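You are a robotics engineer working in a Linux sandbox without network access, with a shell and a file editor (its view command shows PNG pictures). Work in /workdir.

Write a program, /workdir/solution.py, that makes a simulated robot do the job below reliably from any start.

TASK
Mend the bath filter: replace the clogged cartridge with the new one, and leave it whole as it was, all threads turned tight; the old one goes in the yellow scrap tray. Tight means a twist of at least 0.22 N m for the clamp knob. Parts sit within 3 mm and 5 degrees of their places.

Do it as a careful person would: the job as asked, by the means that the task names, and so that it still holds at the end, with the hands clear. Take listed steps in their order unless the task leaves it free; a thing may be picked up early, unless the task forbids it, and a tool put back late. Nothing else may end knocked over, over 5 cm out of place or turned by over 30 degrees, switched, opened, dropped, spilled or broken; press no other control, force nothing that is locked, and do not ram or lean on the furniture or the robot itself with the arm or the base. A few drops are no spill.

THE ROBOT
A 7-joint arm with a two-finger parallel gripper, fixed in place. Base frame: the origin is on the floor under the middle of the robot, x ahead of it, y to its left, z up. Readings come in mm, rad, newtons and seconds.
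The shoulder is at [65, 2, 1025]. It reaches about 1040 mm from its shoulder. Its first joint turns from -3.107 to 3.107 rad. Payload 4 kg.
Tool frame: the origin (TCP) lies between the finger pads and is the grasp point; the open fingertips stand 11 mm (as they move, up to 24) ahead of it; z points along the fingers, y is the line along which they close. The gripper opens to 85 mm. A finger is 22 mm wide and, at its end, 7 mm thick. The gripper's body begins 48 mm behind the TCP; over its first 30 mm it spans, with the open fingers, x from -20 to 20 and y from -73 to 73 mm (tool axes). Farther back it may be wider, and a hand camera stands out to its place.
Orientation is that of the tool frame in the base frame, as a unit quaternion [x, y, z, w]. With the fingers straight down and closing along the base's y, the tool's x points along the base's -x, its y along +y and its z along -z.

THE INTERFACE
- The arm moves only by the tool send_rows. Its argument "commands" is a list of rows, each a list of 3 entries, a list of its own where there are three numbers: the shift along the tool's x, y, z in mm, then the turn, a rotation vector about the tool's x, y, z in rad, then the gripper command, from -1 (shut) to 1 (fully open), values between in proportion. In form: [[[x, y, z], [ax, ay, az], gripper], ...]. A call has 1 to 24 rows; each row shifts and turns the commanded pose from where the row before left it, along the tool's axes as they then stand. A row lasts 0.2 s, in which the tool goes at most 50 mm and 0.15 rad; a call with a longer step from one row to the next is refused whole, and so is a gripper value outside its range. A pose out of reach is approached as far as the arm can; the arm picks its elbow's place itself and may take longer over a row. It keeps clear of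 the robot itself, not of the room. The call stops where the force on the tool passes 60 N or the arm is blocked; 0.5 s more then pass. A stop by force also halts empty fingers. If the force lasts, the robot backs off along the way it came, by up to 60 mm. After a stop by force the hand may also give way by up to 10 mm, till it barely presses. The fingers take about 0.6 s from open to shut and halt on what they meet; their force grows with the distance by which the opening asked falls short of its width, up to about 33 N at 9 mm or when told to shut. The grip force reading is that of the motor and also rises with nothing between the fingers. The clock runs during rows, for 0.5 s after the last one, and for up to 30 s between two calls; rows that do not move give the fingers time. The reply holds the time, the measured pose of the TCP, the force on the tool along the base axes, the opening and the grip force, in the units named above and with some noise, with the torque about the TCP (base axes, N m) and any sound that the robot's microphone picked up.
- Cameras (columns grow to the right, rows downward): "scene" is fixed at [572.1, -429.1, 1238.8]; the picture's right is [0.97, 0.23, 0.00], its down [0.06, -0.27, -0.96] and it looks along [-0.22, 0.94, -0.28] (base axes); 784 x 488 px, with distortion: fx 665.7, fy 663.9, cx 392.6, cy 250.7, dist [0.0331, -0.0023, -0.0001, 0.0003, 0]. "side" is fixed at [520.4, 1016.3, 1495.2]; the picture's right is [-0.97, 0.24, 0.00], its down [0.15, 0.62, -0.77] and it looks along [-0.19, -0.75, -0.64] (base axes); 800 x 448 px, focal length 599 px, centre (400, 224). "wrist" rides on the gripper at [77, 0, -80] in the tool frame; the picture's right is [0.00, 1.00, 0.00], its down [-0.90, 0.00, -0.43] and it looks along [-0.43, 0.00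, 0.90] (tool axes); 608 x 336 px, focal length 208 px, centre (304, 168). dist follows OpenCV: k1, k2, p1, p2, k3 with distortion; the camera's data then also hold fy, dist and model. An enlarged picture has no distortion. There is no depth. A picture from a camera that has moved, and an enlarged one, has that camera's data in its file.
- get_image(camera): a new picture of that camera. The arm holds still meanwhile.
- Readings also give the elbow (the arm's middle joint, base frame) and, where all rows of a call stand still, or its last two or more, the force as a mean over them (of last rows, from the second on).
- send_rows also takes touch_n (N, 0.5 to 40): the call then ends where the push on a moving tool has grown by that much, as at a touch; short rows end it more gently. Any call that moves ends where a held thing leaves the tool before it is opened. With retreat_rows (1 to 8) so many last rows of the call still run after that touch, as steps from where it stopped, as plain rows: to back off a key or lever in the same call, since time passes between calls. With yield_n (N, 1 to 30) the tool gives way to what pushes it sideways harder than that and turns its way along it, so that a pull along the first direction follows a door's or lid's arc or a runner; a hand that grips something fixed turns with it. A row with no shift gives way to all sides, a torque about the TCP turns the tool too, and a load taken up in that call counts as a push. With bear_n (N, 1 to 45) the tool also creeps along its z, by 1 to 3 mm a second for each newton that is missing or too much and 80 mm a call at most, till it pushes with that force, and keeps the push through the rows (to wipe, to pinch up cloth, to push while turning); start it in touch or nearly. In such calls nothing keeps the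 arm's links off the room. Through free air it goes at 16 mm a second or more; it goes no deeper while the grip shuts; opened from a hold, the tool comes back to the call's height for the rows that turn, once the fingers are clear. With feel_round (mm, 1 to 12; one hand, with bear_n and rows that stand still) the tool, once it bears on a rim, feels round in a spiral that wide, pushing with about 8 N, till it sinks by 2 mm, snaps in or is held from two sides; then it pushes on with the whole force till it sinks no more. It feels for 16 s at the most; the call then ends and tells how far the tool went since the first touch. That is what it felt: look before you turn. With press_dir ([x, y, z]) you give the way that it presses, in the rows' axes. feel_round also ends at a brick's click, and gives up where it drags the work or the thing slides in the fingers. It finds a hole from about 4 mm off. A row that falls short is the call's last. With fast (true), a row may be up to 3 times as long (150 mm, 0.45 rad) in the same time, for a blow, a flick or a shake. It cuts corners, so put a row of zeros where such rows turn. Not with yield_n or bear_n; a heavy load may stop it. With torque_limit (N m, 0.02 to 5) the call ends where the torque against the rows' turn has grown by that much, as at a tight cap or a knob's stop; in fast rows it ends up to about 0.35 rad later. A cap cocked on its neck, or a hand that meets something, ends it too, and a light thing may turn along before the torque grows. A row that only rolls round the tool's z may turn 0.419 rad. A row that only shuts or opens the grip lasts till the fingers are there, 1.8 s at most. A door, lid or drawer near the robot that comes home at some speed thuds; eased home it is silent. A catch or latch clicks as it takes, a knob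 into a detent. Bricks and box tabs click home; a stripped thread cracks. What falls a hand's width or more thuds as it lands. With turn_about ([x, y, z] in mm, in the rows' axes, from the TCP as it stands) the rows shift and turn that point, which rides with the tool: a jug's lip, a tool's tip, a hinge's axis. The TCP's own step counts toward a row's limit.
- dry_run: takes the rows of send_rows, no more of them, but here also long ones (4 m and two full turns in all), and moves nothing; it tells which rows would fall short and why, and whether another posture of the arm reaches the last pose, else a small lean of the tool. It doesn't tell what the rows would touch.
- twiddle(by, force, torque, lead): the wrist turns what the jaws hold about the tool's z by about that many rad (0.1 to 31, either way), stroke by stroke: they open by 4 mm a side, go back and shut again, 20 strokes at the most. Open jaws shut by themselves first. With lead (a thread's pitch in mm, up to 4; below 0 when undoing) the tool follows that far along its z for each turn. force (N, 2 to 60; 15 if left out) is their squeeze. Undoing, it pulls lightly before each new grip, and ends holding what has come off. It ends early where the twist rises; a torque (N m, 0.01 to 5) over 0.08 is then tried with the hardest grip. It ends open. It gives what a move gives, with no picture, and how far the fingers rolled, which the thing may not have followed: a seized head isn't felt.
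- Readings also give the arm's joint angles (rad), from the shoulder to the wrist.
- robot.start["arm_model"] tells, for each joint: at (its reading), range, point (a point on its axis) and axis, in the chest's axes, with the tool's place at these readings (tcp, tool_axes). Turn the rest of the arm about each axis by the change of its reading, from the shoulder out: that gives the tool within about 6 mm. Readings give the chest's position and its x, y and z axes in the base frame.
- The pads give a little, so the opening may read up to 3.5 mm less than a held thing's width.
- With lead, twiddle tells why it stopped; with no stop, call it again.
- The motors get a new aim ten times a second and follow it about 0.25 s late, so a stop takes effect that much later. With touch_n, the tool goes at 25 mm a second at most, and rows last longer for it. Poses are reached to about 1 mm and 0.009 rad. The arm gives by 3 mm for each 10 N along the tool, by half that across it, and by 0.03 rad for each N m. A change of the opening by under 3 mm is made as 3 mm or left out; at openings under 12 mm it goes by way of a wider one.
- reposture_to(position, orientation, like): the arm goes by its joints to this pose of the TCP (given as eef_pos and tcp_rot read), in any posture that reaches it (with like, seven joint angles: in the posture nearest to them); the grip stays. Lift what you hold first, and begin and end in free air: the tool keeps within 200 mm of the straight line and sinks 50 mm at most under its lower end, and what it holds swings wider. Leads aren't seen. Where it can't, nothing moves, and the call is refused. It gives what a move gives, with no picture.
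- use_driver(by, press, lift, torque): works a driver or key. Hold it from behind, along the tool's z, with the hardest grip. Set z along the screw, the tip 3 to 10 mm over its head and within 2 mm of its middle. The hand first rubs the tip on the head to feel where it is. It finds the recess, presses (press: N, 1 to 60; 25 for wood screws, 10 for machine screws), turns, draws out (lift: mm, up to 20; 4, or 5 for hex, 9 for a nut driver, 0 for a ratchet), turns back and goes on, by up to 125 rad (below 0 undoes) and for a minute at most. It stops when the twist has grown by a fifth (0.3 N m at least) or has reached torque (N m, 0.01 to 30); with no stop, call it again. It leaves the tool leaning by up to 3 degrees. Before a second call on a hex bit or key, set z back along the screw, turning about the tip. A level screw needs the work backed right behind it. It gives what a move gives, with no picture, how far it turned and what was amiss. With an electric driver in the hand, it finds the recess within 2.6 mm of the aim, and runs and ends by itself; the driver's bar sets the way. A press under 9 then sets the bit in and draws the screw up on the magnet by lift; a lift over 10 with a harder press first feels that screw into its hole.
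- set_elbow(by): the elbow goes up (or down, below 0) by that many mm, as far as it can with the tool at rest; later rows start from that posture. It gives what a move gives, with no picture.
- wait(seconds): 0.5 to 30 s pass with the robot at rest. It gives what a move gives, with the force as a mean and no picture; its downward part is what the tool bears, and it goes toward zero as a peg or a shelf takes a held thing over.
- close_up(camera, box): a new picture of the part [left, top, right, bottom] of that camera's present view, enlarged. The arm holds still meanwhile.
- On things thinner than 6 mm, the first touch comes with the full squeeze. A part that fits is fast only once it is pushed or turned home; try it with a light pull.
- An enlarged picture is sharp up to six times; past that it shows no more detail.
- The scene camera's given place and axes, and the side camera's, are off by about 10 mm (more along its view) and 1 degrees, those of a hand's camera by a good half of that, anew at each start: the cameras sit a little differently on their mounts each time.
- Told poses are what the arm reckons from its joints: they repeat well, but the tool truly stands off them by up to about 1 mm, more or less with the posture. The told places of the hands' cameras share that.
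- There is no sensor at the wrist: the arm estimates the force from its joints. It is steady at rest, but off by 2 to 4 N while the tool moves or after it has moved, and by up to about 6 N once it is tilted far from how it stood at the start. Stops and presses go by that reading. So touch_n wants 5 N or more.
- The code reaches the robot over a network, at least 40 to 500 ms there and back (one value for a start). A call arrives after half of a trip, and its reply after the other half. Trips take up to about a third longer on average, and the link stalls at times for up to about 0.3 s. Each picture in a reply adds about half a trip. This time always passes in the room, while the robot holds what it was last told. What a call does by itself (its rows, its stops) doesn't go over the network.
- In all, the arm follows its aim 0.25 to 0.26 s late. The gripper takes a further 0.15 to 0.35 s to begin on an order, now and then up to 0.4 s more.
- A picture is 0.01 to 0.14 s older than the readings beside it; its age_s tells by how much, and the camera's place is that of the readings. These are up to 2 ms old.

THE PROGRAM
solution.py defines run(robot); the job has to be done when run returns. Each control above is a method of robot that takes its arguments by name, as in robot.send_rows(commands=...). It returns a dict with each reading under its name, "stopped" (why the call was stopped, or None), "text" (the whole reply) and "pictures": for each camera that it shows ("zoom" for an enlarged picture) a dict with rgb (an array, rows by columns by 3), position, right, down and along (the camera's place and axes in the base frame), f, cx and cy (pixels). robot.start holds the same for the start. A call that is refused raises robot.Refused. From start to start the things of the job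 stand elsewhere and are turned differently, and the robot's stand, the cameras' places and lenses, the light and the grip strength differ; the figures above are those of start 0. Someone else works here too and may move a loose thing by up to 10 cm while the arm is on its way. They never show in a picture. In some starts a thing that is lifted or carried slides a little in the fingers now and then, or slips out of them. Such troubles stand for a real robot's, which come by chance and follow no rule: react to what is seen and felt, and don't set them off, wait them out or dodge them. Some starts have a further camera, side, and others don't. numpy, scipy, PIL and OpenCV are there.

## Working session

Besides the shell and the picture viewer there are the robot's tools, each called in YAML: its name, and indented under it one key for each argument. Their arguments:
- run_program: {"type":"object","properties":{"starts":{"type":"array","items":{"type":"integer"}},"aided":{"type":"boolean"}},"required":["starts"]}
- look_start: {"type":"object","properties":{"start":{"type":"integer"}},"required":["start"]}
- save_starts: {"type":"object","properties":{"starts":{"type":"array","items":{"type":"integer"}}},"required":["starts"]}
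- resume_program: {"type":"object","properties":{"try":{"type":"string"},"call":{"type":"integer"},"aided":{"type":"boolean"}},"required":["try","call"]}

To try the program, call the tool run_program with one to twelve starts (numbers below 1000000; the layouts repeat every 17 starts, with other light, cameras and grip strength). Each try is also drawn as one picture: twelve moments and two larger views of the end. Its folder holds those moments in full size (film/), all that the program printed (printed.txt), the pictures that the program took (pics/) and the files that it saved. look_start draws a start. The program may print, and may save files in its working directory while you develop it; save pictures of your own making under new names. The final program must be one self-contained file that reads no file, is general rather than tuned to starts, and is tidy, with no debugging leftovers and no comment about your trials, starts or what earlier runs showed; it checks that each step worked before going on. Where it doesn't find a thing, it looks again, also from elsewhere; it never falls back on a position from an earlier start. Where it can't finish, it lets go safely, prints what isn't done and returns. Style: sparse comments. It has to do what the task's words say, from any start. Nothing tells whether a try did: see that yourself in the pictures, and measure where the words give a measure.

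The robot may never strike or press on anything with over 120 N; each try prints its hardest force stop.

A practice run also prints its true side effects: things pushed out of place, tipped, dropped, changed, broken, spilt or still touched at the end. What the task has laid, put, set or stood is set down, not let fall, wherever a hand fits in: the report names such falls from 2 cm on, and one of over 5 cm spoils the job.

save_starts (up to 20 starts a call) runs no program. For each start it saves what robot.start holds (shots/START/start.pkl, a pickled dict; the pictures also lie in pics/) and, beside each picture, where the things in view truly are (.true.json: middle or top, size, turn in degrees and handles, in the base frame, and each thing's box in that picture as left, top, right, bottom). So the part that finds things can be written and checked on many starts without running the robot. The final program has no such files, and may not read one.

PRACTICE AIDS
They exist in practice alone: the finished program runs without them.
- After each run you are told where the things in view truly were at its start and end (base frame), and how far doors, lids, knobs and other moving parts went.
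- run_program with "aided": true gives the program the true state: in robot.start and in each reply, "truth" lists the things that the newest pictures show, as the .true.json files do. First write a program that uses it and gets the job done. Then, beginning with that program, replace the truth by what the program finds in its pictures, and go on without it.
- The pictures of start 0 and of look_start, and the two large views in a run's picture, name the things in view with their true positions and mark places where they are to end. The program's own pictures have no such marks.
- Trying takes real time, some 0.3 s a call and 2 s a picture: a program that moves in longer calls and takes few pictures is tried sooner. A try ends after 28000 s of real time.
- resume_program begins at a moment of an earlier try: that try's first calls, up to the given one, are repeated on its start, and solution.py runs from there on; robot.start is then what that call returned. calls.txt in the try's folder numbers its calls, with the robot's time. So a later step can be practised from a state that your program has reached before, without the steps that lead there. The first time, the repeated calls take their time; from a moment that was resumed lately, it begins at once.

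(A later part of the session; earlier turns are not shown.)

```bash
cd /workdir; cat src/c_arm.py
```

```text
# ---------------------------------------------------------------- the arm

SHOULDER = np.array([65.0, 2.0, 1025.0])
WRIST, REACH = 310, 716     # from the TCP back to the wrist, and from there to the shoulder
FLIP = np.diag([1.0, -1.0, -1.0])
STILL = [0, 0, 0]
KNUCKLE_TINT = np.array([1.04, 0.98, 0.98])


class Mishap(Exception):
    """A step went wrong; it may be tried again."""


class NoRoom(Mishap):
    """No pose of the hand is both clear and within reach."""


def aim(azimuth, lean=0.0, roll=0.0):
    """Fingers down and leaning towards the azimuth, where the camera also is unless rolled away."""
    return turn(azimuth * UP) @ turn([0, -lean, 0]) @ turn(roll * UP) @ FLIP


def bearing(p):
    return np.arctan2(p[1] - SHOULDER[1], p[0] - SHOULDER[0])


def yaw_of(R):
    _, _, z, w = Rotation.from_matrix(R).as_quat()
    return wrap(2 * np.arctan2(z, w))


def roll_of(tool):
    return wrap(yaw_of(tool.R @ FLIP) - bearing(tool.p))


def excess(tool):
    """How far the pose lies outside the arm's reach, seen from above."""
    wrist = tool.p - WRIST * tool.axis - SHOULDER
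    return np.hypot(*wrist[:2]) - np.sqrt(max(REACH ** 2 - wrist[2] ** 2, 0))


def within_reach(tool):
    return tool.shifted(-max(excess(tool), 0) * heading(bearing(tool.p - WRIST * tool.axis)))


def climb(tool, z):
    """Waypoints up to that height: straight up as far as the arm reaches, then drawing in."""
    wrist, rise = tool.p - WRIST * tool.axis - SHOULDER, max(z - tool.p[2], 0)
    headroom = np.sqrt(max(REACH ** 2 - wrist[:2] @ wrist[:2], 0)) - wrist[2]
    top = within_reach(tool.shifted(rise * UP))
    return [tool.shifted(headroom * UP), top] if 25 < headroom < rise - 25 else [top]


def path(start, goal, step, spin):
    """Poses along a straight line, turning the way round that keeps the last joint off its stop."""
    change = goal.R @ start.R.T
    yaw = roll_of(goal) - roll_of(start) + wrap(bearing(goal.p) - bearing(start.p))
    yaw += wrap(yaw_of(change) - yaw)
    lean = Rotation.from_matrix(turn(-yaw * UP) @ change).as_rotvec()
    count = int(max(np.linalg.norm(goal.p - start.p) / step, np.hypot(yaw, np.linalg.norm(lean)) / spin)) + 1
    return [Pose(start.p + t * (goal.p - start.p), turn(t * yaw * UP) @ turn(t * lean) @ start.R)
            for t in np.linspace(0, 1, count + 1)[1:]]


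@lru_cache(maxsize=16)
def hand_points(opening):
    """Points on the gripper, its camera and the wrist, in the tool's frame."""
    def box(*spans):
        axes = [np.linspace(low, high, int(abs(high - low) / 16) + 2) for low, high in spans]
        return np.stack(np.meshgrid(*axes), -1).reshape(-1, 3)

    half, tip = opening / 2, fingertip(opening)
    finger = [box((-11, 11), (half, half + 8), (tip - 30, tip)), box((-16, 16), (half, half + 32), (-48, tip - 40))]
    ring = heading(np.linspace(0, 2 * np.pi, 12, endpoint=False))
    return np.vstack([*finger, *(points * [1, -1, 1] for points in finger),
                      box((-20, 20), (-73, 73), (-78, -48)), box((-62, 100), (-20, 20), (-112, -78)),
                      box((0, 85), (-45, 45), (-160, -145)), *(46 * ring - z * UP for z in range(110, 370, 25))])


class Arm:
    def __init__(self, robot):
        self.robot, self.reading, self.command = robot, robot.start, 1.0
        self.cameras = robot.start['pictures']
        self.eye = self.pose.inverse() @ camera_of(self.cameras['wrist'])
        self.mount, self.gains = np.zeros(6), np.ones(3)

    @property
    def pose(self):
        return Pose(self.reading['eef_pos'], Rotation.from_quat(self.reading['tcp_rot']).as_matrix())

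    @property
    def opening(self):
        return self.reading['opening']

    def look(self, camera='wrist', box=None):
        reply = self.robot.close_up(camera=camera, box=box) if box else self.robot.get_image(camera=camera)
        picture = reply['pictures']['zoom' if box else camera]
        return View(picture, self.mount, self.gains, self.pose, self.opening) if camera == 'wrist' else View(picture)

    def balance_colours(self):
        """Take out the wrist camera's colour cast, going by the open gripper's grey knuckles in its picture."""
        rgb = self.look().rgb / self.gains
        columns = abs(abs(np.linspace(-1, 1, rgb.shape[1])) - 0.56) < 0.12
        gains = (KNUCKLE_TINT / rgb[-len(rgb) // 7:, columns].mean((0, 1))) ** 0.8
        self.gains = gains / gains.min()

    def close_up(self, point, radius):
        lens = Lens((self.pose @ self.eye).nudged(self.mount), self.cameras['wrist'])
        return self.look('wrist', lens.box(point, radius))

    def send(self, rows, **limits):
        """Run the rows; True if one of the given limits ended them."""
        for i in range(0, len(rows), 24):
            self.reading = self.robot.send_rows(commands=rows[i:i + 24], **limits)
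            why = self.reading['stopped']
            if why and (not limits or 'left the tool' in why):
                raise Mishap(why)
            if why:
                return True
        return False

    def row(self, change):
        return [change.p.tolist(), Rotation.from_matrix(change.R).as_rotvec().tolist(), self.command]

    def rows(self, goals, step, spin):
        poses = [self.pose]
        for goal in goals:
            poses += path(poses[-1], goal, step, spin)
        return [self.row(a.inverse() @ b) for a, b in zip(poses, poses[1:])]

    def can_follow(self, goals):
        try:
            return 'would fall short' not in self.robot.dry_run(commands=self.rows(goals, 150, 0.5))
        except self.robot.Refused:
            return False

    def move(self, *goals, step=40):
        for goal in goals:
            if not self.pose.is_near(goal, 0.5, 0.005):
                self.send(self.rows([goal], step, 0.14))
            if not self.pose.is_near(goal, 12, 0.1):
                raise Mishap('the arm fell short')

    def settle(self, goal):
        for _ in range(2):
            self.move(goal, step=15)

    def touch(self, goal, force):
        """Move gently; True if something pushed back on the way."""
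        return self.send(self.rows([goal], 20, 0.1), touch_n=force)

    def reposture(self, goal):
        like = [float(bearing(goal.p)), 0.36, 0, 1.2, 0, 1.22, 0]
        with suppress(self.robot.Refused):
            self.reading = self.robot.reposture_to(
                position=goal.p.tolist(), orientation=Rotation.from_matrix(goal.R).as_quat().tolist(), like=like)
        self.move(goal)

    def grip(self, opening):
        command = min(opening, 85) / 42.5 - 1
        if command != self.command:
            self.command = command
            self.send([[STILL, STILL, command]])

    def shift(self, z):
        self.send([[[0, 0, z], STILL, self.command], [STILL, STILL, self.command], [STILL, STILL, self.command]])

    def roll(self, angle, rate=0.4, about=Pose(STILL, FLIP), **limits):
        """Turn clockwise, seen from above, round the z of a frame that rides with the tool."""
        count = int(abs(angle) / rate) + 1
        step = about @ Pose(STILL, turn(-angle / count * UP)) @ about.inverse()
        return self.send([self.row(step)] * count, **limits)
```

```bash
cd /workdir; cat src/d_job.py
```

```text
# ---------------------------------------------------------------- the job

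PITCH = 1.25
FLAT = np.pi / 12       # the knob is gripped this far round from a lobe, and from there every 30 degrees
ANY_TILT = tuple(np.arange(0.3, 3, 0.3))
CAUTIONS = (45, 7), (20, 7), (0, 7), (0, 0)     # the height given to unknown things, and the margin kept from all


def station(point):
    """A pose from which the wrist camera overlooks the bench round the point."""
    azimuth, distance = bearing(point), apart(point, SHOULDER)
    out, lean = np.clip(distance - 40, 400, 650), np.interp(distance, [750, 1000], [0.36, 0.7])
    return within_reach(Pose(SHOULDER * [1, 1, 0] + out * heading(azimuth) + (point[2] + 370) * UP, aim(azimuth, lean)))


def grasp(part, spin, lean):
    """The tool's pose in the part's frame, with the pads on the part's axis."""
    R = aim(spin, lean)
    return Pose(-(part.grip - 4 * abs(np.sin(lean))) * UP - (fingertip(part.width) - 8) * R[:, 2], R)


def above(tool, height):
    """The tool drawn up out of a grasp, square to the line along which it closes."""
    closing = tool.R[:, 1]
    return tool.shifted(height * unit(UP - closing[2] * closing))


def opening_for(part):
    return min(1.5 * part.width, 85)


def hand_round(part):
    return np.vstack([hand_points(opening_for(part)), hand_points(part.width)])


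def rests(part, hold):
    """Poses over the origin in which the held part can be let go, the most upright first."""
    tool, hand = hold.inverse(), hand_round(part)
    hinge = unit(tool.R[:, 1] * [1, 1, 0])
    for tilt in part.rests:
        turns = [turn(side * tilt * hinge) for side in (1, -1)]
        R = min(turns, key=lambda R: R[2] @ tool.axis)
        pose = Pose(part.height / 2 * R[:, 2] * [1, 1, 0] + part.rise(tilt) * UP, R)
        if (pose @ tool).at(hand)[:, 2].min() > 2:
            yield pose


def upright(pose):
    return Pose(pose.p, swing(pose.axis, UP) @ pose.R)


class Job:
    def __init__(self, robot):
        self.arm, self.bench = Arm(robot), None
        self.held = None                      # the part in the fingers
        self.hold = self.first_hold = None    # its pose in the tool's frame, now and when it was gripped
        self.blocked = []                     # grasps that came to nothing
        self.troubles = Mishap, robot.Refused

    # ------------------------------------------------------------ finding things

    def sight_knob(self, camera, near=None):
        """The knob on the filter, as this camera sees it, and the close-up that shows it."""
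        wide = self.arm.look(camera)
        for guess in red_patches(wide):
            if has_blue_under(wide, guess) if near is None else np.linalg.norm(guess - near) < 100:
                view = self.arm.look(camera, wide.box(guess, 34))
                for top in red_patches(view):
                    pose, merit = verified(KNOB, Pose(top), view, (100, 0.01))
                    agrees = np.linalg.norm(pose.p - guess) < 0.3 * np.linalg.norm(pose.p - view.camera.p)
                    if merit > 0.6 and agrees and apart(pose.p, SHOULDER) < 900:
                        return pose, view
        return None, None

    def find_filter(self):
        arm = self.arm
        level = max(arm.pose.p[2], 1130) - 370
        for azimuth in (None, 0.2, 0.8, 1.4, -0.4, -1.0):
            if azimuth is not None:
                arm.reposture(station(SHOULDER * [1, 1, 0] + 500 * heading(azimuth) + level * UP))
            for camera in arm.cameras:
                knob, _ = self.sight_knob(camera)
                if knob:
                    arm.reposture(station(np.r_[knob.p[:2], max(knob.p[2] - KNOB_TOP, level - 30)]))
                    knob, _ = self.sight_knob('wrist', knob.p)
                if knob:
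                    return knob
        raise Mishap('the filter is nowhere to be seen')

    def calibrate(self):
        """Views of the knob from all round give both its place and how the wrist camera sits."""
        knob = self.find_filter()
        self.arm.balance_colours()
        views, tops = [], []
        for lean, roll, height in ((0.4, 0, 110), (0, 0, 60), (0, 2, 35), (0, -2, 35), (0, 0, 35)):
            self.arm.move(within_reach(Pose(knob.p + height * UP, aim(bearing(knob.p), lean, roll))))
            seen, view = self.sight_knob('wrist', knob.p)
            if seen and np.linalg.norm(seen.p - knob.p) < 40:
                views.append(view)
                tops.append(seen.p)
                A = np.block([[np.eye(3), -v.told.R] for v in views] + [[np.zeros((3, 3)), 0.15 * np.eye(3)]])
                knob = Pose(np.linalg.lstsq(A, np.r_[np.ravel(tops), 0, 0, 0], rcond=None)[0][:3], seen.R)
        self.arm.move(within_reach(self.arm.pose.shifted(100 * UP)))
        if len(views) < 4:
            raise Mishap('the knob was lost from sight')
        knob, share, mount = refine(KNOB, upright(knob), views, (20, 0.003), (12, 10, 8, 5, 3, 1.5, 1, 1), True)
        if share < 0.8:
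            raise Mishap('the views of the knob disagree')
        self.arm.mount, self.bench = mount, Bench(knob.p - KNOB_TOP * UP)

    def survey(self):
        bench, trays = self.bench, []
        across = heading(bearing(bench.foot) + np.pi / 2)
        for side in (0, 230, -230):
            self.travel(station(bench.foot + side * across))
            view = self.arm.look()
            bench.note(view)
            trays.append(bench.find_tray(view, bench.foot, 550))
        bench.tray = max(trays, key=lambda found: found[1])[0]
        if not bench.tray:
            self.locate_tray(bench.foot, 550)
        self.locate(NEW, bench.foot, 450)
        bench.clear_away(NEW)

    def inspect(self, part, guess):
        """The part's exact pose if it is still about where it was, else None."""
        view = self.arm.close_up(part.middle(guess), part.height / 2 + 20)
        pose, merit = verified(part, guess, view, (10, 0.03))
        return pose if merit else None

    def spot(self, part, near, radius, tilts):
        bench, reach = self.bench, part.height / 2 + 20
        floors = bench.z + np.array(FLOORS[part])
        guess, _ = search(part, self.arm.look(), near, radius, floors, tilts, bench.bears)
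        if not guess:
            return None
        view = self.arm.close_up(part.middle(guess), reach + 10)
        pose, merit = search(part, view, part.middle(guess), reach, floors, part.rests, bench.bears)
        if merit < 0.65:
            leaning, better = search(part, view, part.middle(guess), reach, floors, ANY_TILT, bench.bears)
            if better > max(merit + 0.15, 0.5) and abs(leaning.axis[2]) < 0.98:
                return leaning
        return upright(pose) if pose and pose.tilt < 0.15 else pose

    def look_round(self, near):
        """Go to one station after another, giving the place that each overlooks."""
        near = np.r_[near[:2], self.bench.z]
        for place in [near] + [near + 200 * heading(bearing(near) + a) for a in (1.6, -1.6, 3.1, 0)]:
            self.travel(station(place))
            if not self.held:
                self.arm.grip(85)
            yield place

    def locate(self, part, near, radius=300):
        for tilts in (part.rests, part.rests + ANY_TILT):
            for place in self.look_round(near):
                pose = self.spot(part, place, radius, tilts)
                if pose:
                    return self.bench.record(part, pose)
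        raise Mishap(f'the {part.name} is nowhere to be seen')

    def locate_tray(self, near, radius=200):
        for _ in self.look_round(near):
            tray, _ = self.bench.find_tray(self.arm.look(), near, radius)
            if tray:
                self.bench.tray = tray
                return
        raise Mishap('the scrap tray is nowhere to be seen')

    # ------------------------------------------------------------ getting about

    def gap(self, tools, body, relief):
        points = np.concatenate([tool.at(body) for tool in tools])
        return np.min(points[:, 2] - self.bench.lookup(relief, points))

    def route(self, goal):
        """Up, across and down to the goal, no higher than it takes; None if there is no way."""
        start, body, over_all = self.arm.pose, hand_points(self.arm.opening), self.bench.z + STUD_TOP + 20
        if self.held:
            body, over_all = np.vstack([body, self.hold.at(self.held.hull())]), over_all + self.held.height
        relief = np.maximum(grown(self.bench.relief(self.held), 20), self.bench.z + 25)
        first, last = (min(self.gap([end], body, relief) - 1, 10) for end in (start, goal))
        for z in min(max(start.p[2], goal.p[2]), over_all) + np.arange(0, 300, 15):
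            up, down = climb(start, z), climb(goal, z)[::-1]
            across = [within_reach(pose) for pose in path(up[-1], down[0], 100, 0.4)[:-1] if excess(pose) > 0]
            way = [*up, *across, *down, goal]
            legs = zip([start, *way], way, [first] * len(up) + [10] * (len(across) + 1) + [last] * len(down))
            if all(self.gap(path(p, q, 15, 0.2), body, relief) >= need for p, q, need in legs):
                return way

    def travel(self, goal):
        """Go to a goal high over the bench, and take up the usual posture there."""
        with suppress(Mishap):
            self.arm.move(*self.route(goal) or [])
        if self.arm.pose.p[2] < self.bench.z + 280:
            raise Mishap('there is no clear way up')
        self.arm.reposture(goal)

    def follow(self, way, force=12):
        """Go along the way, its last leg gently."""
        self.arm.move(*way[:-1])
        if self.arm.touch(way[-1], force):
            raise Mishap('something is in the way')

    def plan(self, part, tools, rise, cautions=CAUTIONS[:1]):
        """The first of these tool poses that is clear and within reach, and the way to a point above it."""
        hand = hand_round(part)
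        for clutter, margin in cautions:
            relief = grown(self.bench.relief(part, clutter), margin)
            for tool in tools:
                over = above(tool, rise)
                reachable = max(excess(tool), excess(over)) < 0 and abs(roll_of(tool)) < 2.7
                if reachable and self.gap([tool], hand, relief) > 1.5:
                    way = self.route(over)
                    if way and self.arm.can_follow([*way, tool]):
                        return tool, way
        raise NoRoom(f'the hand has no room for the {part.name}')

    # ------------------------------------------------------------ picking up

    def upright_grasps(self, part, pose, roll):
        first = FLAT if part is KNOB else bearing(pose.p) - yaw_of(pose.R)
        over_stud = Pose(self.bench.foot + (STUD_TOP + part.height + 15) * UP)
        for lean in np.arange(0, 0.8, 0.06):
            if excess(over_stud @ grasp(part, bearing(over_stud.p), lean)) < (0 if part is KNOB else -5):
                for spin in first + np.arange(12) * np.pi / 6:
                    tool = self.off_floor(part, pose, spin, lean)
                    if tool:
                        yield abs(roll_of(tool) - roll) + (30 if part is KNOB else 4) * abs(lean - part.lean), tool

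    def toppled_grasps(self, part, pose):
        """Grasps that share the turn to a more upright rest between picking up and setting down."""
        skyward = np.arctan2(pose.R[2, 1], pose.R[2, 0])
        slants = np.r_[np.linspace(-0.9, 0.9, 7), np.linspace(-0.9, 0.9, 7) + np.pi]
        for spin in skyward + slants if 0.8 < pose.tilt < 2.85 else FLAT + np.arange(12) * np.pi / 6:
            for lean in np.unique(np.outer([-1, 1], np.linspace(*part.leans, 32))):
                tool = self.off_floor(part, pose, spin, lean)
                rest = tool and next(rests(part, tool.inverse() @ pose), None)
                if rest:
                    last = rest @ pose.inverse() @ tool
                    leaning = (np.pi - tool.tilt) ** 2 + (np.pi - last.tilt) ** 2 + 2 * abs(tool.R[2, 1])
                    stretch = max(excess(tool.shifted(part.height * UP)), 0)
                    yield 3 * rest.tilt + leaning + 0.1 * abs(roll_of(tool)) + 0.02 * stretch, tool

    def off_floor(self, part, pose, spin, lean):
        """The grasp, raised a little if the fingers would touch what the part rests on; None if that won't do."""
        tool = pose @ grasp(part, spin, lean)
        floor = max(self.bench.z, pose.p[2] - part.rise(pose.tilt))
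        lack = floor + 2.5 - tool.at(hand_round(part))[:, 2].min()
        if lack < 8 and not any(tool.is_near(other, 15, 0.35) for other in self.blocked):
            return tool.shifted(max(lack, 0) * UP)

    def grasps(self, part, pose, roll):
        """Tool poses that hold the part, the handiest first, and last those from which something hides it."""
        if pose.tilt < 0.15:
            rated = self.upright_grasps(part, pose, roll)
        else:
            ends = [pose] + [part.reversed(pose)] * part.reversible
            rated = [entry for end in ends for entry in self.toppled_grasps(part, end)]
        relief = grown(self.bench.relief(part, 0), 8)

        def hidden(tool):
            sight = np.linspace(tool.at(self.arm.eye.p) + 40 * UP, part.middle(pose), 30)[:24]
            return np.any(sight[:, 2] < self.bench.lookup(relief, sight))

        return [tool for _, tool in sorted(rated, key=lambda entry: (hidden(entry[1]), entry[0]))]

    def approach(self, part, roll=0.0):
        """Bring the open fingers round the part, making sure on the way that it is still there."""
        arm, pose = self.arm, self.bench.poses[part]
        arm.grip(opening_for(part))
        rise = 32 if pose.tilt < 0.15 else part.radius + 45
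        tool, way = self.plan(part, self.grasps(part, pose, roll), rise, CAUTIONS)
        self.follow(way)
        for height, descend in ((rise, False), (0, True), (0, False)):
            seen = self.inspect(part, pose)
            if not seen or np.linalg.norm(seen.p - pose.p) > (12 if height else 5):
                self.blocked.append(tool)
                raise Mishap(f'the {part.name} is not where it was')
            tool, pose = tool.shifted(seen.p - pose.p), seen
            self.bench.record(part, pose)
            if not descend:
                arm.settle(above(tool, height))
            elif arm.touch(tool, 8):
                self.blocked.append(tool)
                raise Mishap(f'the fingers met something by the {part.name}')

    def holds(self, part):
        return abs(self.arm.opening - part.width) < 6 and self.arm.reading['gripper_force'] > 5

    def shut_on(self, part):
        self.arm.grip(0)
        if not self.holds(part):
            raise Mishap(f'the fingers missed the {part.name}')

    def raise_clear(self):
        pose = self.arm.pose @ self.hold
        rise = self.bench.z + STUD_TOP + 12 + self.held.height - pose.p[2]
        self.arm.move(self.arm.pose.shifted(np.clip(rise, 0, 200 if self.bench.on_stud(pose) else 25) * UP), step=15)

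    def lift(self, part):
        pose = self.bench.poses[part]
        if part.reversible and np.linalg.norm(pose.p - self.arm.pose.p) > part.height / 2:
            pose = self.bench.poses[part] = part.reversed(pose)
        self.held, self.hold = part, self.arm.pose.inverse() @ pose
        self.check_hold()
        self.first_hold = self.hold
        self.raise_clear()
        self.secure()

    def secure(self):
        """Put the part back if it has slid so far that it may fall."""
        part, origin = self.held, self.bench.poses[self.held]
        self.check_hold()
        if np.linalg.norm(self.hold.p - self.first_hold.p) > part.grip - 1 and apart(origin.p, self.arm.pose.p) < 60:
            if self.bench.on_stud(origin):
                self.lower_over_stud(origin, 0)
                self.release()
            else:
                self.set_down(origin)
            raise Mishap(f'the {part.name} slid in the fingers')

    def check_hold(self):
        """See how the part now sits in the fingers; returns its pose."""
        part, guess = self.held, self.arm.pose @ self.hold
        if not self.holds(part):
            raise Mishap(f'the {part.name} slipped out')
        view = self.arm.close_up(part.middle(guess), part.height / 2 + 20)
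        fits = [verified(part, guess.shifted(-slide * UP), view, (8, 0.08)) for slide in (0, 6, 12)]
        pose, merit = max(fits, key=lambda fit: fit[1])
        if merit:
            self.hold = self.arm.pose.inverse() @ pose
        return self.arm.pose @ self.hold

    def draw_in(self):
        """Take the lying bowl round its body, and lay it where its neck can be reached."""
        self.arm.grip(opening_for(BELLY))
        tool, way = self.plan(BELLY, self.grasps(BELLY, self.bench.poses[BELLY], 0), 70, CAUTIONS)
        self.follow([*way, tool], 8)
        self.shut_on(BELLY)
        self.lift(BELLY)
        self.park(np.pi / 2)

    def pick_up(self, part):
        try:
            self.approach(part)
        except NoRoom:
            if part is not BOWL or self.bench.poses[part].tilt < 1:
                raise
            self.draw_in()
            self.approach(part)
        self.shut_on(part)
        self.lift(part)

    def take(self, part):
        """Get the part into a grip that is fit for the job, standing it up first if need be."""
        for _ in range(6):
            if not self.held:
                self.pick_up(part)
            lean = np.pi - self.hold.tilt
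            if self.bench.poses[part].tilt < 0.15 and (part is not KNOB or lean < 0.12):
                return
            self.park()
            self.travel(station(self.bench.foot))
        raise Mishap(f'there is no good grip on the {part.name}')

    # ------------------------------------------------------------ putting down

    def carry(self, spots, rise, poses=None, roll=0.0):
        """Carry the held part to above the first spot that will do, and return the pose that it is to have there."""
        part, held, tools = self.held, self.hold.inverse(), []
        for pose in poses or [Pose(part.height * UP)]:
            for spot in spots:
                first = roll - roll_of(pose.shifted(spot) @ held)
                tools += [Pose(spot, turn((first + extra) * UP)) @ pose @ held
                          for extra in sorted(np.arange(-2.5, 2.6, 0.5), key=abs)]
        tool, way = self.plan(part, tools, rise)
        goal = tool @ self.hold
        while way[0].p[2] > self.arm.pose.p[2] + 20:
            self.arm.move(way.pop(0))
            self.secure()
        self.follow(way)
        return goal

    def tool_for(self, goal, height):
        now = self.arm.pose @ self.hold
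        return Pose(goal.p + height * UP, swing(now.axis, goal.axis) @ now.R) @ self.hold.inverse()

    def line_up(self, goal, height):
        """Lower the held part to that height over the goal, correcting for how it sits in the fingers."""
        self.arm.settle(self.tool_for(goal, self.check_hold().p[2] - goal.p[2]))
        if (self.arm.pose @ self.hold).p[2] - goal.p[2] > height + 4:
            self.follow([self.tool_for(goal, height)], 8)
            self.check_hold()
            self.arm.settle(self.tool_for(goal, height))

    def touch_down(self, goal, allowed):
        """Lower the held part till it bears; True if that is at the goal's height."""
        for _ in range(2):
            self.arm.touch(self.tool_for(goal, -6), 6)
            if self.check_hold().p[2] - goal.p[2] < allowed:
                return True
            if self.arm.reading['force'][2] > 4:
                break
        return False

    def release(self):
        part = self.held
        self.bench.poses[part] = self.arm.pose @ self.hold
        self.held = None
        self.open_and_withdraw(part)

    def open_and_withdraw(self, part):
        self.arm.grip(opening_for(part))
        self.arm.move(within_reach(self.arm.pose.shifted((70 if part is BELLY else 40) * UP)), step=20)
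        pose = self.inspect(part, self.bench.poses[part])
        if not pose:
            raise Mishap(f'the {part.name} did not stay put')
        self.bench.record(part, pose)

    def set_down(self, goal):
        self.line_up(goal, 12)
        if not self.touch_down(goal, 5):
            raise Mishap(f'something is in the way of the {self.held.name}')
        self.release()

    def park(self, roll=0.0):
        part = self.held
        self.set_down(self.carry(list(self.bench.free_spots(part)), 35, list(rests(part, self.hold)), roll))

    def lower_over_stud(self, goal, short):
        """Lower the held part from above the stud till it is at most that far short of the goal."""
        self.line_up(goal, 26)
        if not self.touch_down(goal, short + 3.5):
            self.arm.send([[STILL, STILL, -1]] * 2, bear_n=8, feel_round=5, press_dir=(-self.arm.pose.R[2]).tolist())
            if self.check_hold().p[2] - goal.p[2] > short + 3.5:
                raise Mishap(f'the {self.held.name} did not go home')

    def bring_to_stud(self, roll=0.0, short=0.0):
        over = self.carry([self.bench.foot + (STUD_TOP + 15) * UP], 0, roll=roll)
        self.lower_over_stud(Pose(self.bench.seat(self.held).p, over.R), short)

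    def put_aside(self, part):
        self.take(part)
        self.park()

    def fit(self, part):
        self.take(part)
        self.bring_to_stud()
        self.release()
        if not self.bench.is_seated(part):
            raise Mishap(f'the {part.name} does not sit right')

    def is_scrapped(self, part):
        bench = self.bench
        if self.held or bench.on_stud(bench.poses[part]):
            return False
        self.locate_tray(bench.tray.p)
        if not self.inspect(part, bench.poses[part]):
            self.locate(part, bench.poses[part].p)
        return bench.in_tray(part)

    def scrap(self, part):
        bench = self.bench
        for _ in range(3):
            if self.is_scrapped(part):
                return
            self.take(part)
            goal = self.carry([bench.tray.p + 4 * UP], TRAY_TOP + 25)
            tray, _ = bench.find_tray(self.arm.look(), bench.tray.p, 150)
            if not tray or apart(tray.p, bench.tray.p) > 20:
                self.locate_tray(bench.tray.p)
                goal = self.carry([bench.tray.p + 4 * UP], TRAY_TOP + 25)
            self.set_down(goal)
        raise Mishap(f'the {part.name} is not in the tray')

    # ------------------------------------------------------------ the knob's thread

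    def knob_is_on(self):
        return not self.held and self.bench.on_stud(self.bench.poses[KNOB])

    def seize_knob(self, roll):
        """Roll back round the knob and grip two of its flats; gives its height over its seat."""
        arm = self.arm
        arm.grip(opening_for(KNOB) - 6)
        for angle in (roll, 0):
            arm.roll(roll_of(arm.pose) - angle)
            knob = self.inspect(KNOB, self.bench.poses[KNOB])
            if knob:
                break
        if not knob or not self.bench.on_stud(knob):
            raise Mishap('the knob is not on the stud')
        knob = upright(knob)
        self.bench.record(KNOB, knob)
        spin = bearing(knob.p) + roll - yaw_of(knob.R)
        arm.settle(knob @ grasp(KNOB, spin - wrap(spin - FLAT, np.pi / 6), 0))
        self.shut_on(KNOB)
        return knob.p[2] - self.bench.seat(KNOB).p[2]

    def knob_is_free(self):
        """A light pull, which is undone if the thread holds."""
        z = self.arm.pose.p[2]
        self.arm.shift(-5)
        if self.arm.pose.p[2] - z > 3 and self.arm.reading['force'][2] > -4:
            return True
        self.arm.shift(5)
        return False

    def undo_knob(self):
        self.approach(KNOB, -np.pi / 2)
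        for _ in range(30):
            risen = self.seize_knob(-np.pi / 2)
            self.arm.roll(-np.pi)
            self.arm.shift(-PITCH / 2)
            if risen > 3 and self.knob_is_free():
                self.bench.poses[KNOB] = self.bench.poses[KNOB].shifted(5 * UP)
                return self.lift(KNOB)
        raise Mishap('the knob does not come off')

    def start_thread(self):
        arm = self.arm
        self.bring_to_stud(roll=2, short=6.5)
        for _ in range(3):
            stud = arm.pose.inverse() @ upright(arm.pose @ self.hold)
            arm.roll(roll_of(arm.pose) + 2, 0.14, stud, bear_n=6)
            arm.shift(-2.5)
            if not self.knob_is_free():
                self.bench.poses[KNOB], self.held = self.check_hold(), None
                return
            arm.roll(-4, 0.14, stud)
            self.touch_down(self.bench.seat(KNOB), 10)
        raise Mishap('the thread does not take')

    def bear_on_knob(self, roll):
        """Seize the knob and push on it lightly, which keeps the filter's base from turning along."""
        proud = self.seize_knob(roll)
        self.arm.shift(3 if proud < 2 else 1)
        return proud

    def run_down(self):
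        for _ in range(30):
            proud = self.bear_on_knob(np.pi / 2)
            if self.arm.roll(np.pi, 0.4 if proud > 2 else 0.06, torque_limit=0.45) and proud < 2:
                return
        raise Mishap('the knob does not go home')

    def turn_tight(self):
        """Turn on in small steps; True once the twist has stayed high, or the knob lags behind the pads' full grip."""
        arm, hard_steps = self.arm, 0
        self.bear_on_knob(1.0)
        gripped = arm.pose.inverse() @ self.bench.poses[KNOB]
        for _ in range(20):
            arm.roll(0.09, 0.035)
            hard_steps += arm.reading['wrist_torque'][2] > 0.35
            expected = arm.pose @ gripped
            knob = self.inspect(KNOB, expected) or expected
            if hard_steps == 4 or wrap(yaw_of(knob.R @ expected.R.T), np.pi / 3) > 0.13:
                self.bench.poses[KNOB] = knob
                return True
        return False

    def remove_knob(self, knob):
        if self.knob_is_on():
            self.undo_knob()
        self.put_aside(knob)

    def refit_knob(self, knob):
        if self.knob_is_on():
            self.approach(knob, np.pi / 2)
        else:
            self.take(knob)
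            self.start_thread()
        self.run_down()
        if not any(self.turn_tight() for _ in range(3)):
            raise Mishap('the knob still turns freely')
        self.open_and_withdraw(knob)
        if not self.bench.is_seated(knob):
            raise Mishap('the knob does not sit right')

    # ------------------------------------------------------------ the whole

    def recover(self, part):
        """After a mishap: get clear and find the part again; one that won't go on the stud needs a fresh grip."""
        if self.held and self.holds(self.held):
            self.bench.avoid(self.arm.pose.p)
            self.raise_clear()
            if self.bench.on_stud(self.arm.pose @ self.hold):
                self.park()
        else:
            lost, self.held = self.held, None
            self.arm.grip(max(opening_for(part), self.arm.opening))
            self.locate(part, self.arm.pose.p if lost else self.bench.poses[part].p)

    def persist(self, step, *parts):
        """Try a step again and again; True once it is done."""
        for tries in range(10):
            try:
                if tries and parts:
                    self.recover(*parts)
                step(*parts)
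                return True
            except self.troubles as mishap:
                print(f'Mishap: {mishap}.')
        return False

    def stand_back(self):
        """Set down whatever is still held, and take the hand out of the way."""
        arm = self.arm
        with suppress(*self.troubles):
            if self.held:
                self.park()
        with suppress(*self.troubles):
            if self.held and self.holds(self.held):
                arm.touch(arm.pose.shifted((self.bench.z - arm.pose.p[2]) * UP), 6)
            self.held = None
            arm.grip(max(arm.opening + 15, 60))
            self.travel(station(self.bench.foot))


def run(robot):
    job = Job(robot)
    steps = [('finding the filter', job.calibrate),
             ('finding the tray and the new cartridge', job.survey),
             ('taking the knob off', job.remove_knob, KNOB),
             ('taking the bowl off', job.put_aside, BOWL),
             ('scrapping the clogged cartridge', job.scrap, OLD),
             ('fitting the new cartridge', job.fit, NEW),
             ('fitting the bowl', job.fit, BOWL),
             ('screwing the knob on tight', job.refit_knob, KNOB),
             ('checking the scrap tray', job.scrap, OLD)]
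    while steps and job.persist(*steps[0][1:]):
        steps.pop(0)
    if job.bench:
        job.stand_back()
    print('Not done: ' + ', '.join(step[0] for step in steps) if steps else 'The filter is mended.')
```

```bash
cd /workdir; cat src/b_bench.py; sed -n 1,170p src/a_vision.py
```

```text
def red_patches(view):
    """Where the knob's top would be for each compact red patch, ranged by the patch's size."""
    count, _, stats, centres = cv2.connectedComponentsWithStats(np.uint8(view.likeness('red') > 0.5))
    for (_, _, width, height, area), centre in zip(stats[1:], centres[1:]):
        if area > max(60, 0.55 * width * height) and max(width, height) < 2 * min(width, height):
            yield view.at_depth(centre, view.f * 43 / width) + 10 * UP


def has_blue_under(view, top):
    pixels = view.project(top - np.arange(25, 165, 4.0)[:, None] * UP)
    return np.sum(sample(view.likeness('blue'), pixels) * view.frames(pixels)) > 1.5


# ---------------------------------------------------------------- the bench

CELL = 4.0
KNOB_TOP, STUD_TOP, TRAY_TOP = 194, 180, 35
SEATS = {KNOB: KNOB_TOP, BOWL: 168, OLD: 144, NEW: 144}
# where a part's lowest point can rest: on the bench, on the filter's base, or caught on what stands there
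FLOORS = {KNOB: (0, 36, 168), BOWL: (0, 36, 93), OLD: (0, 36, 44), NEW: (0, 36, 44)}
BASE_RADIUS, TRAY_HALF = 105, np.array([75.0, 70.0])


def grown(image, by):
    size = 2 * int(np.ceil(by / CELL)) + 1
    return cv2.dilate(image, cv2.getStructuringElement(cv2.MORPH_ELLIPSE, (size, size)))


class Bench:
    """A map of the bench round the filter's foot, and where the parts were last seen."""

    def __init__(self, foot):
        self.foot, self.z = foot, foot[2]
        steps = np.arange(-700, 700, CELL)
        self.points = foot + np.stack(np.meshgrid(steps, steps, [0]), -1)[:, :, 0]
        self.bare = np.zeros(self.points.shape[:2], bool)
        self.pale = self.bare.copy()
        self.extent = np.zeros(self.bare.shape, np.uint8)
        self.tray = None
        self.poses = {part: self.seat(part) for part in (KNOB, BOWL, OLD)}

    def seat(self, part):
        return Pose(self.foot + SEATS[part] * UP)

    def on_stud(self, pose):
        return apart(pose.p, self.foot) < 15 and pose.tilt < 0.3

    def at_seat_height(self, part, pose):
        return pose.tilt < 0.06 and abs(pose.p[2] - self.z - SEATS[part]) < 3

    def is_seated(self, part):
        return self.on_stud(self.poses[part]) and self.at_seat_height(part, self.poses[part])

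    def record(self, part, pose):
        """Note a part's pose; one that stands at the height of its seat also tells where the filter is."""
        if self.at_seat_height(part, pose):
            off = (pose.p - self.foot) * [1, 1, 0]
            off *= 1 if np.linalg.norm(off) > 3 else 0.25
            self.poses.update({other: at.shifted(off) for other, at in self.poses.items() if self.on_stud(at)})
            self.foot = self.foot + off
        self.poses[part] = pose

    def bears(self, points, floor):
        """Whether there is anything at that height for a part to rest on."""
        return self.lookup(self.extent, points) > 0 if floor == self.z else apart(points, self.foot) < BASE_RADIUS + 25

    def in_tray(self, part):
        return np.all(abs(self.tray.local(self.poses[part].at(part.hull()))[:, :2]) < TRAY_HALF + 4)

    def cells(self, points):
        index = np.round((points[..., :2] - self.points[0, 0, :2]) / CELL).astype(np.int32)
        return np.clip(index, 0, len(self.points) - 1)

    def lookup(self, grid, points):
        index = self.cells(points)
        return grid[index[..., 1], index[..., 0]]

    def flatten(self, view, image, height=0):
        """The picture laid onto the map, 0 where the camera doesn't see it."""
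        points = self.points + height * UP
        return sample(image, view.project(points)) * view.shows(points)

    def bare_in(self, view):
        """Which cells have the colour that prevails round the filter."""
        green, warm, light = (self.flatten(view, c) for c in (view.green, view.warm, view.light))
        distance = apart(self.points, self.foot)
        around = (light > 0) & (distance > 100) & (distance < 220)
        usual = np.median(light[around])
        darkest = usual - np.interp(usual, [5.3, 5.5], [0.7, 0.25])    # a washed-out bench is brighter than it shows
        return ((abs(green - np.median(green[around])) < 0.05) & (abs(warm - np.median(warm[around])) < 0.2)
                & (light > darkest))

    def note(self, view):
        self.bare |= cv2.medianBlur(np.uint8(self.bare_in(view)), 5) > 0
        self.pale |= self.flatten(view, view.likeness('white')) > 0.3
        patches, _ = cv2.findContours(np.uint8(self.bare), cv2.RETR_EXTERNAL, cv2.CHAIN_APPROX_SIMPLE)
        cv2.fillConvexPoly(self.extent, cv2.convexHull(max(patches, key=cv2.contourArea)), 1)

    def find_tray(self, view, near, radius):
        """The yellow rectangle of the tray's size that stands out best (or None), and its merit."""
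        yellow = self.flatten(view, view.likeness('yellow'), TRAY_TOP / 2)
        other = self.flatten(view, ramp(view.green, 0, 0.04) * ramp(-view.warm, -0.3, -0.2), TRAY_TOP / 2)
        steps = np.arange(-120, 121, CELL)
        window = np.stack(np.meshgrid(steps, steps, [0]), -1)[:, :, 0]
        best, merit = None, 0.35
        for yaw in np.radians(np.arange(0, 180, 6)):
            out = np.max(abs(window @ turn(yaw * UP))[..., :2] - TRAY_HALF, -1)
            kernel = np.float32(1.0 * (out < 4) - 1.0 * (out >= 4) * (out < 24)) / np.sum(out < 4)
            rating = cv2.filter2D(yellow - 0.5 * other, -1, kernel) * (apart(self.points, near) < radius)
            if rating.max() > merit:
                best, merit = Pose(self.points.reshape(-1, 3)[rating.argmax()], turn(yaw * UP)), rating.max()
        return best, merit

    def relief(self, without=None, clutter=45):
        """The height of what stands on each cell; unknown things count as clutter, pale ones as cloth."""
        heights = np.float32(np.where(self.bare, 0, np.where(self.pale, clutter / 3, clutter)))

        def stamp(points, draw=cv2.fillConvexPoly):
            mask = np.zeros_like(heights)
            draw(mask, cv2.convexHull(self.cells(points)), float(points[:, 2].max() - self.z))
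            np.maximum(heights, mask, out=heights)

        ring = heading(np.linspace(0, 2 * np.pi, 16, endpoint=False))
        if self.tray:
            corners = self.tray.at([[x * TRAY_HALF[0], y * TRAY_HALF[1], TRAY_TOP] for x in (-1, 1) for y in (-1, 1)])
            heights[apart(self.points, self.tray.p) < 130] = 0
            stamp(corners, lambda mask, hull, z: cv2.polylines(mask, [hull], True, z, 2))
        if without not in self.poses or not self.on_stud(self.poses[without]):
            stamp(self.foot + 8 * ring + STUD_TOP * UP)
        for part, pose in self.poses.items():
            if part != without:
                stamp(pose.at(part.hull()))
        return heights + self.z

    def clear_away(self, part):
        """Mark as bare the patch that a part covers or hides."""
        self.bare |= (apart(self.points, self.poses[part].p) < 60) & (apart(self.points, self.foot) > BASE_RADIUS)

    def avoid(self, point):
        self.bare &= apart(self.points, point) > 25

    def free_spots(self, part):
        """Places to stand a part on, first those that are roomy and well in from the bench's edge."""
        relief, out, away = self.relief(part), apart(self.points, SHOULDER), apart(self.points, self.foot)
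        empty = self.bare & (relief == self.z) & (away > BASE_RADIUS)
        room, tall, edge = (cv2.distanceTransform(np.uint8(cells), cv2.DIST_L2, 5) * CELL
                            for cells in (empty, relief < self.z + 50, self.extent))
        rating = (np.minimum(room, 75) + 0.5 * np.minimum(tall, 130) + 0.4 * np.minimum(edge, 115 + 1.6 * part.height)
                  - 0.05 * away)
        rating[room < max(part.solid)[0] + 20] = -np.inf
        for lean in [part.lean] * 3 + [0] * 3:
            stretch = abs(out - np.clip(out, 400, 690 - 0.2 * part.height + WRIST * np.sin(lean)))
            if np.isfinite(rating.max()):
                spot = self.points.reshape(-1, 3)[np.argmax(rating - 3 * stretch)]
                rating[apart(self.points, spot) < 60] = -np.inf
                yield spot
"""Mend the bath filter: knob off, bowl off, swap the cartridge, bowl on, knob tight.

Lengths are in mm, angles in rad. A part's frame lies in the middle of its top face, z along its axis.
"""
from contextlib import suppress
from dataclasses import dataclass, field, replace
from functools import lru_cache

import cv2
import numpy as np
from scipy.spatial.transform import Rotation

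UP = np.array([0.0, 0.0, 1.0])


# ---------------------------------------------------------------- geometry

def turn(vector):
    return Rotation.from_rotvec(vector).as_matrix()


def unit(v):
    return v / np.maximum(np.linalg.norm(v, axis=-1, keepdims=True), 1e-9)


def heading(angle):
    return np.stack([np.cos(angle), np.sin(angle), 0 * angle], -1)


def wrap(angle, period=2 * np.pi):
    return (angle + period / 2) % period - period / 2


def apart(a, b):
    return np.linalg.norm((a - b)[..., :2], axis=-1)


def swing(a, b):
    """The shortest rotation that takes direction a to direction b."""
    normal = np.cross(a, b)
    return turn(unit(normal) * np.arctan2(np.linalg.norm(normal), a @ b))


class Pose:
    def __init__(self, p, R=np.eye(3)):
        self.p, self.R = np.array(p, float), np.array(R, float)

    def __matmul__(self, other):
        return Pose(self.at(other.p), self.R @ other.R)

    def at(self, points):
        return np.asarray(points) @ self.R.T + self.p

    def local(self, points):
        return (points - self.p) @ self.R

    def inverse(self):
        return Pose(-self.p @ self.R, self.R.T)

    def shifted(self, by):
        return Pose(self.p + by, self.R)

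    def nudged(self, twist):
        return self @ Pose(twist[:3], turn(twist[3:6]))

    def is_near(self, other, distance, angle):
        return (np.linalg.norm(other.p - self.p) < distance
                and Rotation.from_matrix(other.R @ self.R.T).magnitude() < angle)

    @property
    def axis(self):
        return self.R[:, 2]

    @property
    def tilt(self):
        return np.arccos(np.clip(self.R[2, 2], -1, 1))


# ---------------------------------------------------------------- the parts

@dataclass(frozen=True)
class Part:
    name: str
    colour: str
    height: float
    drums: tuple                            # visible cylinders: (radius, top, bottom)
    bores: tuple                            # visible holes: (radius, z)
    solid: tuple                            # outer profile: (radius, z)
    rests: tuple                            # tilts at which it can lie
    width: float = field(compare=False)     # where it is gripped
    grip: float = field(compare=False)      # depth of the pads under the top face
    leans: tuple = field(compare=False)     # least and greatest angle between the hand and its axis
    lean: float = 0                         # of the hand that carries it; a leaning hand reaches farther
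    reversible: bool = False

    @property
    def radius(self):
        return self.drums[0][0]

    def rise(self, tilt):
        """Height of the top's middle over the part's lowest point."""
        return max(r * np.sin(tilt) - z * np.cos(tilt) for r, z in self.solid)

    def middle(self, pose):
        return pose.at([0, 0, -self.height / 2])

    def reversed(self, pose):
        return pose.nudged([0, 0, -self.height, np.pi, 0, 0])

    def hull(self):
        ring = heading(np.linspace(0, 2 * np.pi, 12, endpoint=False))
        return np.vstack([r * ring + z * UP for r, z in self.solid])


KNOB = Part('clamp knob', 'red', 26, ((21, -2, -18),), (),
            ((21, 0), (21, -19), (10, -26)), (0, 0.59, np.pi / 2, np.pi), 42, 12, (0, np.pi))
BOWL = Part('filter bowl', 'blue', 132, ((19, 0, -20), (41.6, -124, -131.3)), ((4.7, 0),),
            ((19, 0), (41.5, -22), (41.5, -132)), (0, np.pi / 2), 38, 6, (0, 1.75), lean=0.24)
BELLY = replace(BOWL, width=81, grip=100, leans=(1.3, 1.85))     # the same bowl, gripped round its body
OLD, NEW = (Part(name, colour, 100, ((28, 0, -99.5),), ((12.85, 0), (12.85, -99.5)),
                 ((28, 0), (28, -100)), (0, np.pi / 2), 56, 16, (0, 1.75), reversible=True)
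            for name, colour in (('clogged cartridge', 'brown'), ('new cartridge', 'white')))


def lobed_rings():
    a = np.linspace(0, 2 * np.pi, 360, endpoint=False)
    ring = 21.05 * (1 + 0.07 * np.cos(6 * a))[:, None] * heading(a)
    return np.vstack([0.82 * ring, ring - 3.9 * UP, ring - 18.2 * UP])


KNOB_POINTS = lobed_rings()


def outline(part, eyes, count):
    """Edge points, their tangents and their visibility, for each eye given in the part's frame."""
    ring = heading(np.linspace(0, 2 * np.pi, count, endpoint=False))
    along = np.cross(UP, ring)
    points, tangents, seen = [], [], []

    def add(P, T, visible):
        shape = (len(eyes), P.shape[-2])
        points.append(np.broadcast_to(P, shape + (3,)))
        tangents.append(np.broadcast_to(T, shape + (3,)))
        seen.append(np.broadcast_to(visible, shape))

    height, out = eyes[:, 2:], np.linalg.norm(eyes[:, :2], axis=1, keepdims=True)
    bearing = np.arctan2(eyes[:, 1:2], eyes[:, :1])
    for radius, top, bottom in part.drums:
        facing = eyes @ ring.T > radius
        add(radius * ring + top * UP, along, facing | (height > 0))
        add(radius * ring + bottom * UP, along, facing | (height < -part.height))
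        z = np.linspace(top, bottom, int(count * (top - bottom) / (6 * radius)) + 2)[1:-1]
        for side in (-1, 1):
            flank = bearing + side * np.arccos(np.minimum(radius / np.maximum(out, 1e-6), 1))
            add(radius * heading(flank) + z[:, None] * UP, UP, out > 1.3 * radius)
    for radius, z in part.bores:
        add(radius * ring[::2] + z * UP, along[::2], height > 15 if z == 0 else height < z - 15)
    return np.concatenate(points, 1), np.concatenate(tangents, 1), np.concatenate(seen, 1)


# ---------------------------------------------------------------- pictures

def sample(image, pixels):
    flat = pixels.reshape(-1, 2).astype(np.float32)
    padded = np.pad(flat, ((0, -len(flat) % 1024), (0, 0))).reshape(-1, 1024, 2)
    values = cv2.remap(image, padded, None, cv2.INTER_LINEAR, borderMode=cv2.BORDER_REPLICATE)
    return values.reshape((-1,) + image.shape[2:])[:len(flat)].reshape(pixels.shape[:-1] + image.shape[2:])


def ramp(x, low, high):
```

```bash
cd /workdir; cat dev/harness.py dev/drops.py; ls runs/055_start1420 runs/055_start1424; grep -n -i "mishap\|short\|leant" runs/055_start1424/log.txt | head -60
```

```text
# ================= dev harness
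import pickle, time, traceback, builtins
LOG = open('log.txt', 'w')
TRUTH = {}
T0 = time.time()
def log(*a):
    LOG.write(' '.join(str(x) for x in a) + '\n'); LOG.flush()
def print(*a):
    log('PRINT', *a); builtins.print(*a)
def r1(x, n=1): return np.round(np.array(x, float), n).tolist()
def fmt(x):
    if isinstance(x, Pose): return f'P{r1(x.p)}/{np.degrees(x.tilt):.1f}'
    if isinstance(x, Part): return x.name
    if isinstance(x, np.ndarray): return str(r1(x, 2)) if x.size < 8 else 'arr'
    if isinstance(x, (list, tuple)): return '(' + ' '.join(fmt(y) for y in x[:3]) + ')'
    if isinstance(x, (float, np.floating)): return f'{x:.2f}'
    if isinstance(x, View): return 'view'
    return str(x)[:60]
class Spy:
    def __init__(s, robot):
        s.r = robot; s.start = robot.start; s.Refused = robot.Refused; s.n = 0; s.pics = 0; s.base = None
        for t in robot.start.get('truth', []): TRUTH[t['name']] = t
    def __getattr__(s, name):
        def call(**kw):
            try: l = getattr(s.r, name)(**kw)
            except s.Refused as e:
                log('   REFUSED', name, e); raise
            s.n += 1
            for t in l.get('truth') or []: TRUTH[t['name']] = t
            b = TRUTH.get('filter base')
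            if b and (b['centre'], b['yaw']) != getattr(s, 'base', None) : s.base = (b['centre'], b['yaw']); log('BASE', s.base)
            opts = {k: v for k, v in kw.items() if k not in ('commands', 'orientation', 'like')}
            if name in ('get_image', 'close_up'):
                s.pics += 1; log(f'   #{s.n} pic{s.pics}', opts)
            elif name == 'dry_run': log(f'   #{s.n} dry', l['text'][:150])
            elif name != 'wait':
                extra = [k[:60] + ':' + str(v)[:110] for k, v in l.items() if k not in ('stopped', 'text', 'time', 'eef_pos', 'tcp_rot', 'force', 'wrist_torque', 'opening', 'gripper_force', 'joint angles', 'elbow', 'chest position', 'chest axes', 'truth', 'pictures', 'mean force') and not k.startswith(('joints allow', 'stopped'))]
                log(f'   #{s.n}', name[:4], len(kw.get('commands', [])), opts or '', 't', l['time'], l['eef_pos'], 'F', l['force'], l['wrist_torque'][2], 'o', l['opening'], l['gripper_force'], 'j', r1(l['joint angles']), (l['stopped'] or '')[:70], *extra)
            return l
        return call
def err(part, pose):
    t = TRUTH.get(part.name)
    if not t or not isinstance(pose, Pose): return ''
    return f"ERR {r1(pose.at([0, 0, -part.height / 2]) - t['centre'])} tilt {t['tilt']} yaw {t['yaw']}"
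def trace(cls, name):
    f = getattr(cls, name)
    def g(self, *a, **k):
        if name not in QUIET: log(name, *[fmt(x) for x in a])
        try: out = f(self, *a, **k)
        except Mishap as e:
            log(' !!', name, e); raise
        part = a[0] if a and isinstance(a[0], Part) else getattr(self, 'held', None)
        if out is not None or name in QUIET: log(' ->', name, fmt(part), fmt(out), err(part, out) if part else '', *MERIT[-1:] * (name in QUIET))
        if name == 'calibrate': log('FOOT', r1(self.bench.foot), 'mount', r1(self.arm.mount, 3), 'gains', r1(self.arm.gains, 3), err(KNOB, self.bench.seat(KNOB)))
        if name == 'survey':
            log('TRAY', fmt(self.bench.tray), TRUTH.get('yellow scrap tray'))
            cv2.imwrite('relief.png', np.uint8(np.clip((self.bench.relief() - self.bench.z) * 2, 0, 255))[::-1])
        return out
    setattr(cls, name, g)
QUIET = ('inspect', 'check_hold', 'spot')
MERIT = []
_verified = verified
def verified(*a, **k):
    out = _verified(*a, **k); c = colour_match(a[0], a[2], out[0].p[None], out[0].R[None])[0]; MERIT.append(f'm{out[1]:.2f}c{c:.2f}'); MERIT[:] = [' '.join(' '.join(MERIT).split()[-3:])]; return out
for n in ('sight_knob calibrate survey inspect spot locate approach lift check_hold take carry touch_down release park scrap bring_to_stud lower_over_stud secure fit '
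          'seize_knob knob_is_free undo_knob start_thread refit_knob turn_tight recover is_scrapped locate_tray stand_back').split():
    if hasattr(Job, n): trace(Job, n)
_run = run
def run(robot):
    spy = Spy(robot)
    try: _run(spy)
    except Exception:
        log(traceback.format_exc()); builtins.print(traceback.format_exc()[-600:])
    log('END', TRUTH, 'calls', spy.n, 'pics', spy.pics, 'cpu', time.process_time(), 'real', time.time() - T0)


# ================= dev: deliberate drops
import random
JOB = []
_init = Job.__init__
def init(self, robot): _init(self, robot); JOB.append(self)
Job.__init__ = init
SAVED = []
_search = search
def search(part, view, *a):
    out = _search(part, view, *a)
    if DROPPED:
        SAVED.append(dict(part=part.name, view=dict(rgb=view.raw, position=view.camera.p, right=view.camera.R[:, 0], down=view.camera.R[:, 1], along=view.camera.R[:, 2], f=view.f, cx=view.centre[0], cy=view.centre[1]), hand=(view.hand.p, view.hand.R), opening=view.opening, args=a[:4], truth=TRUTH.get(part.name), out=out[0] and (out[0].p, out[0].R)))
        pickle.dump(SAVED, open('searches.pkl', 'wb'))
    return out
_vinit = View.__init__
def vinit(self, picture, *a): _vinit(self, picture, *a); self.raw = np.uint8(np.minimum(picture['rgb'] * (a[1] if len(a) > 1 else 1), 255))
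View.__init__ = vinit
DROPPED = []
_carry, _send = Job.carry, Arm.send
STATE = dict(left=None, n=0)
def carry(self, *a, **k):
    if 'rng' not in STATE:
        STATE['rng'] = random.Random(int(self.arm.cameras['scene']['rgb'].sum()) + SEED)
        STATE['plan'] = set(STATE['rng'].sample(range(1, 5), DROPS)) | ALWAYS
    step = STEP[0]
    if step in STATE['plan'] and self.bench.poses[self.held].tilt < 0.15:
        STATE['plan'].discard(step); STATE['left'] = STATE['rng'].randint(1, 12)
    try: return _carry(self, *a, **k)
    finally: STATE['left'] = None
def send(self, rows, **limits):
    if STATE['left'] is None or limits: return _send(self, rows, **limits)
    if len(rows) <= STATE['left']:
        STATE['left'] -= len(rows); return _send(self, rows)
    k, STATE['left'] = STATE['left'], None
    part = JOB[0].held
    g = min(part.width + 12, 85) / 42.5 - 1
    _send(self, rows[:k] + [[r[0], r[1], g] for r in rows[k:k + 3]])
    _send(self, [[STILL, STILL, -1]])
    DROPPED.append(part.name); print('DROP', part.name, r1(self.pose.p, 0))
    raise Mishap('test drop')
Job.carry, Arm.send = carry, send
STEP = [-3]
_persist = Job.persist
def persist(self, *a): STEP[0] += 1; return _persist(self, *a)
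Job.persist = persist
runs/055_start1420:
calls.txt
film
film.png
log.txt
pics
printed.txt
relief.png
searches.pkl
solution.py

runs/055_start1424:
calls.txt
film
film.png
log.txt
pics
printed.txt
relief.png
searches.pkl
solution.py
305:PRINT Mishap: test drop.
349:PRINT Mishap: stopped in row 4: the held thing left the tool; the commanded pose is now the measured one.
387:PRINT Mishap: the filter bowl slipped out.
406: !! approach the arm fell short
407: !! take the arm fell short
408:PRINT Mishap: the arm fell short.
415:PRINT Mishap: there is no clear way up.
432: !! approach the arm fell short
433: !! take the arm fell short
434:PRINT Mishap: the arm fell short.
453: !! approach the arm fell short
454: !! take the arm fell short
455:PRINT Mishap: the arm fell short.
474: !! approach the arm fell short
475: !! take the arm fell short
476:PRINT Mishap: the arm fell short.
495: !! approach the arm fell short
496: !! take the arm fell short
497:PRINT Mishap: the arm fell short.
516: !! approach the arm fell short
517: !! take the arm fell short
518:PRINT Mishap: the arm fell short.
```

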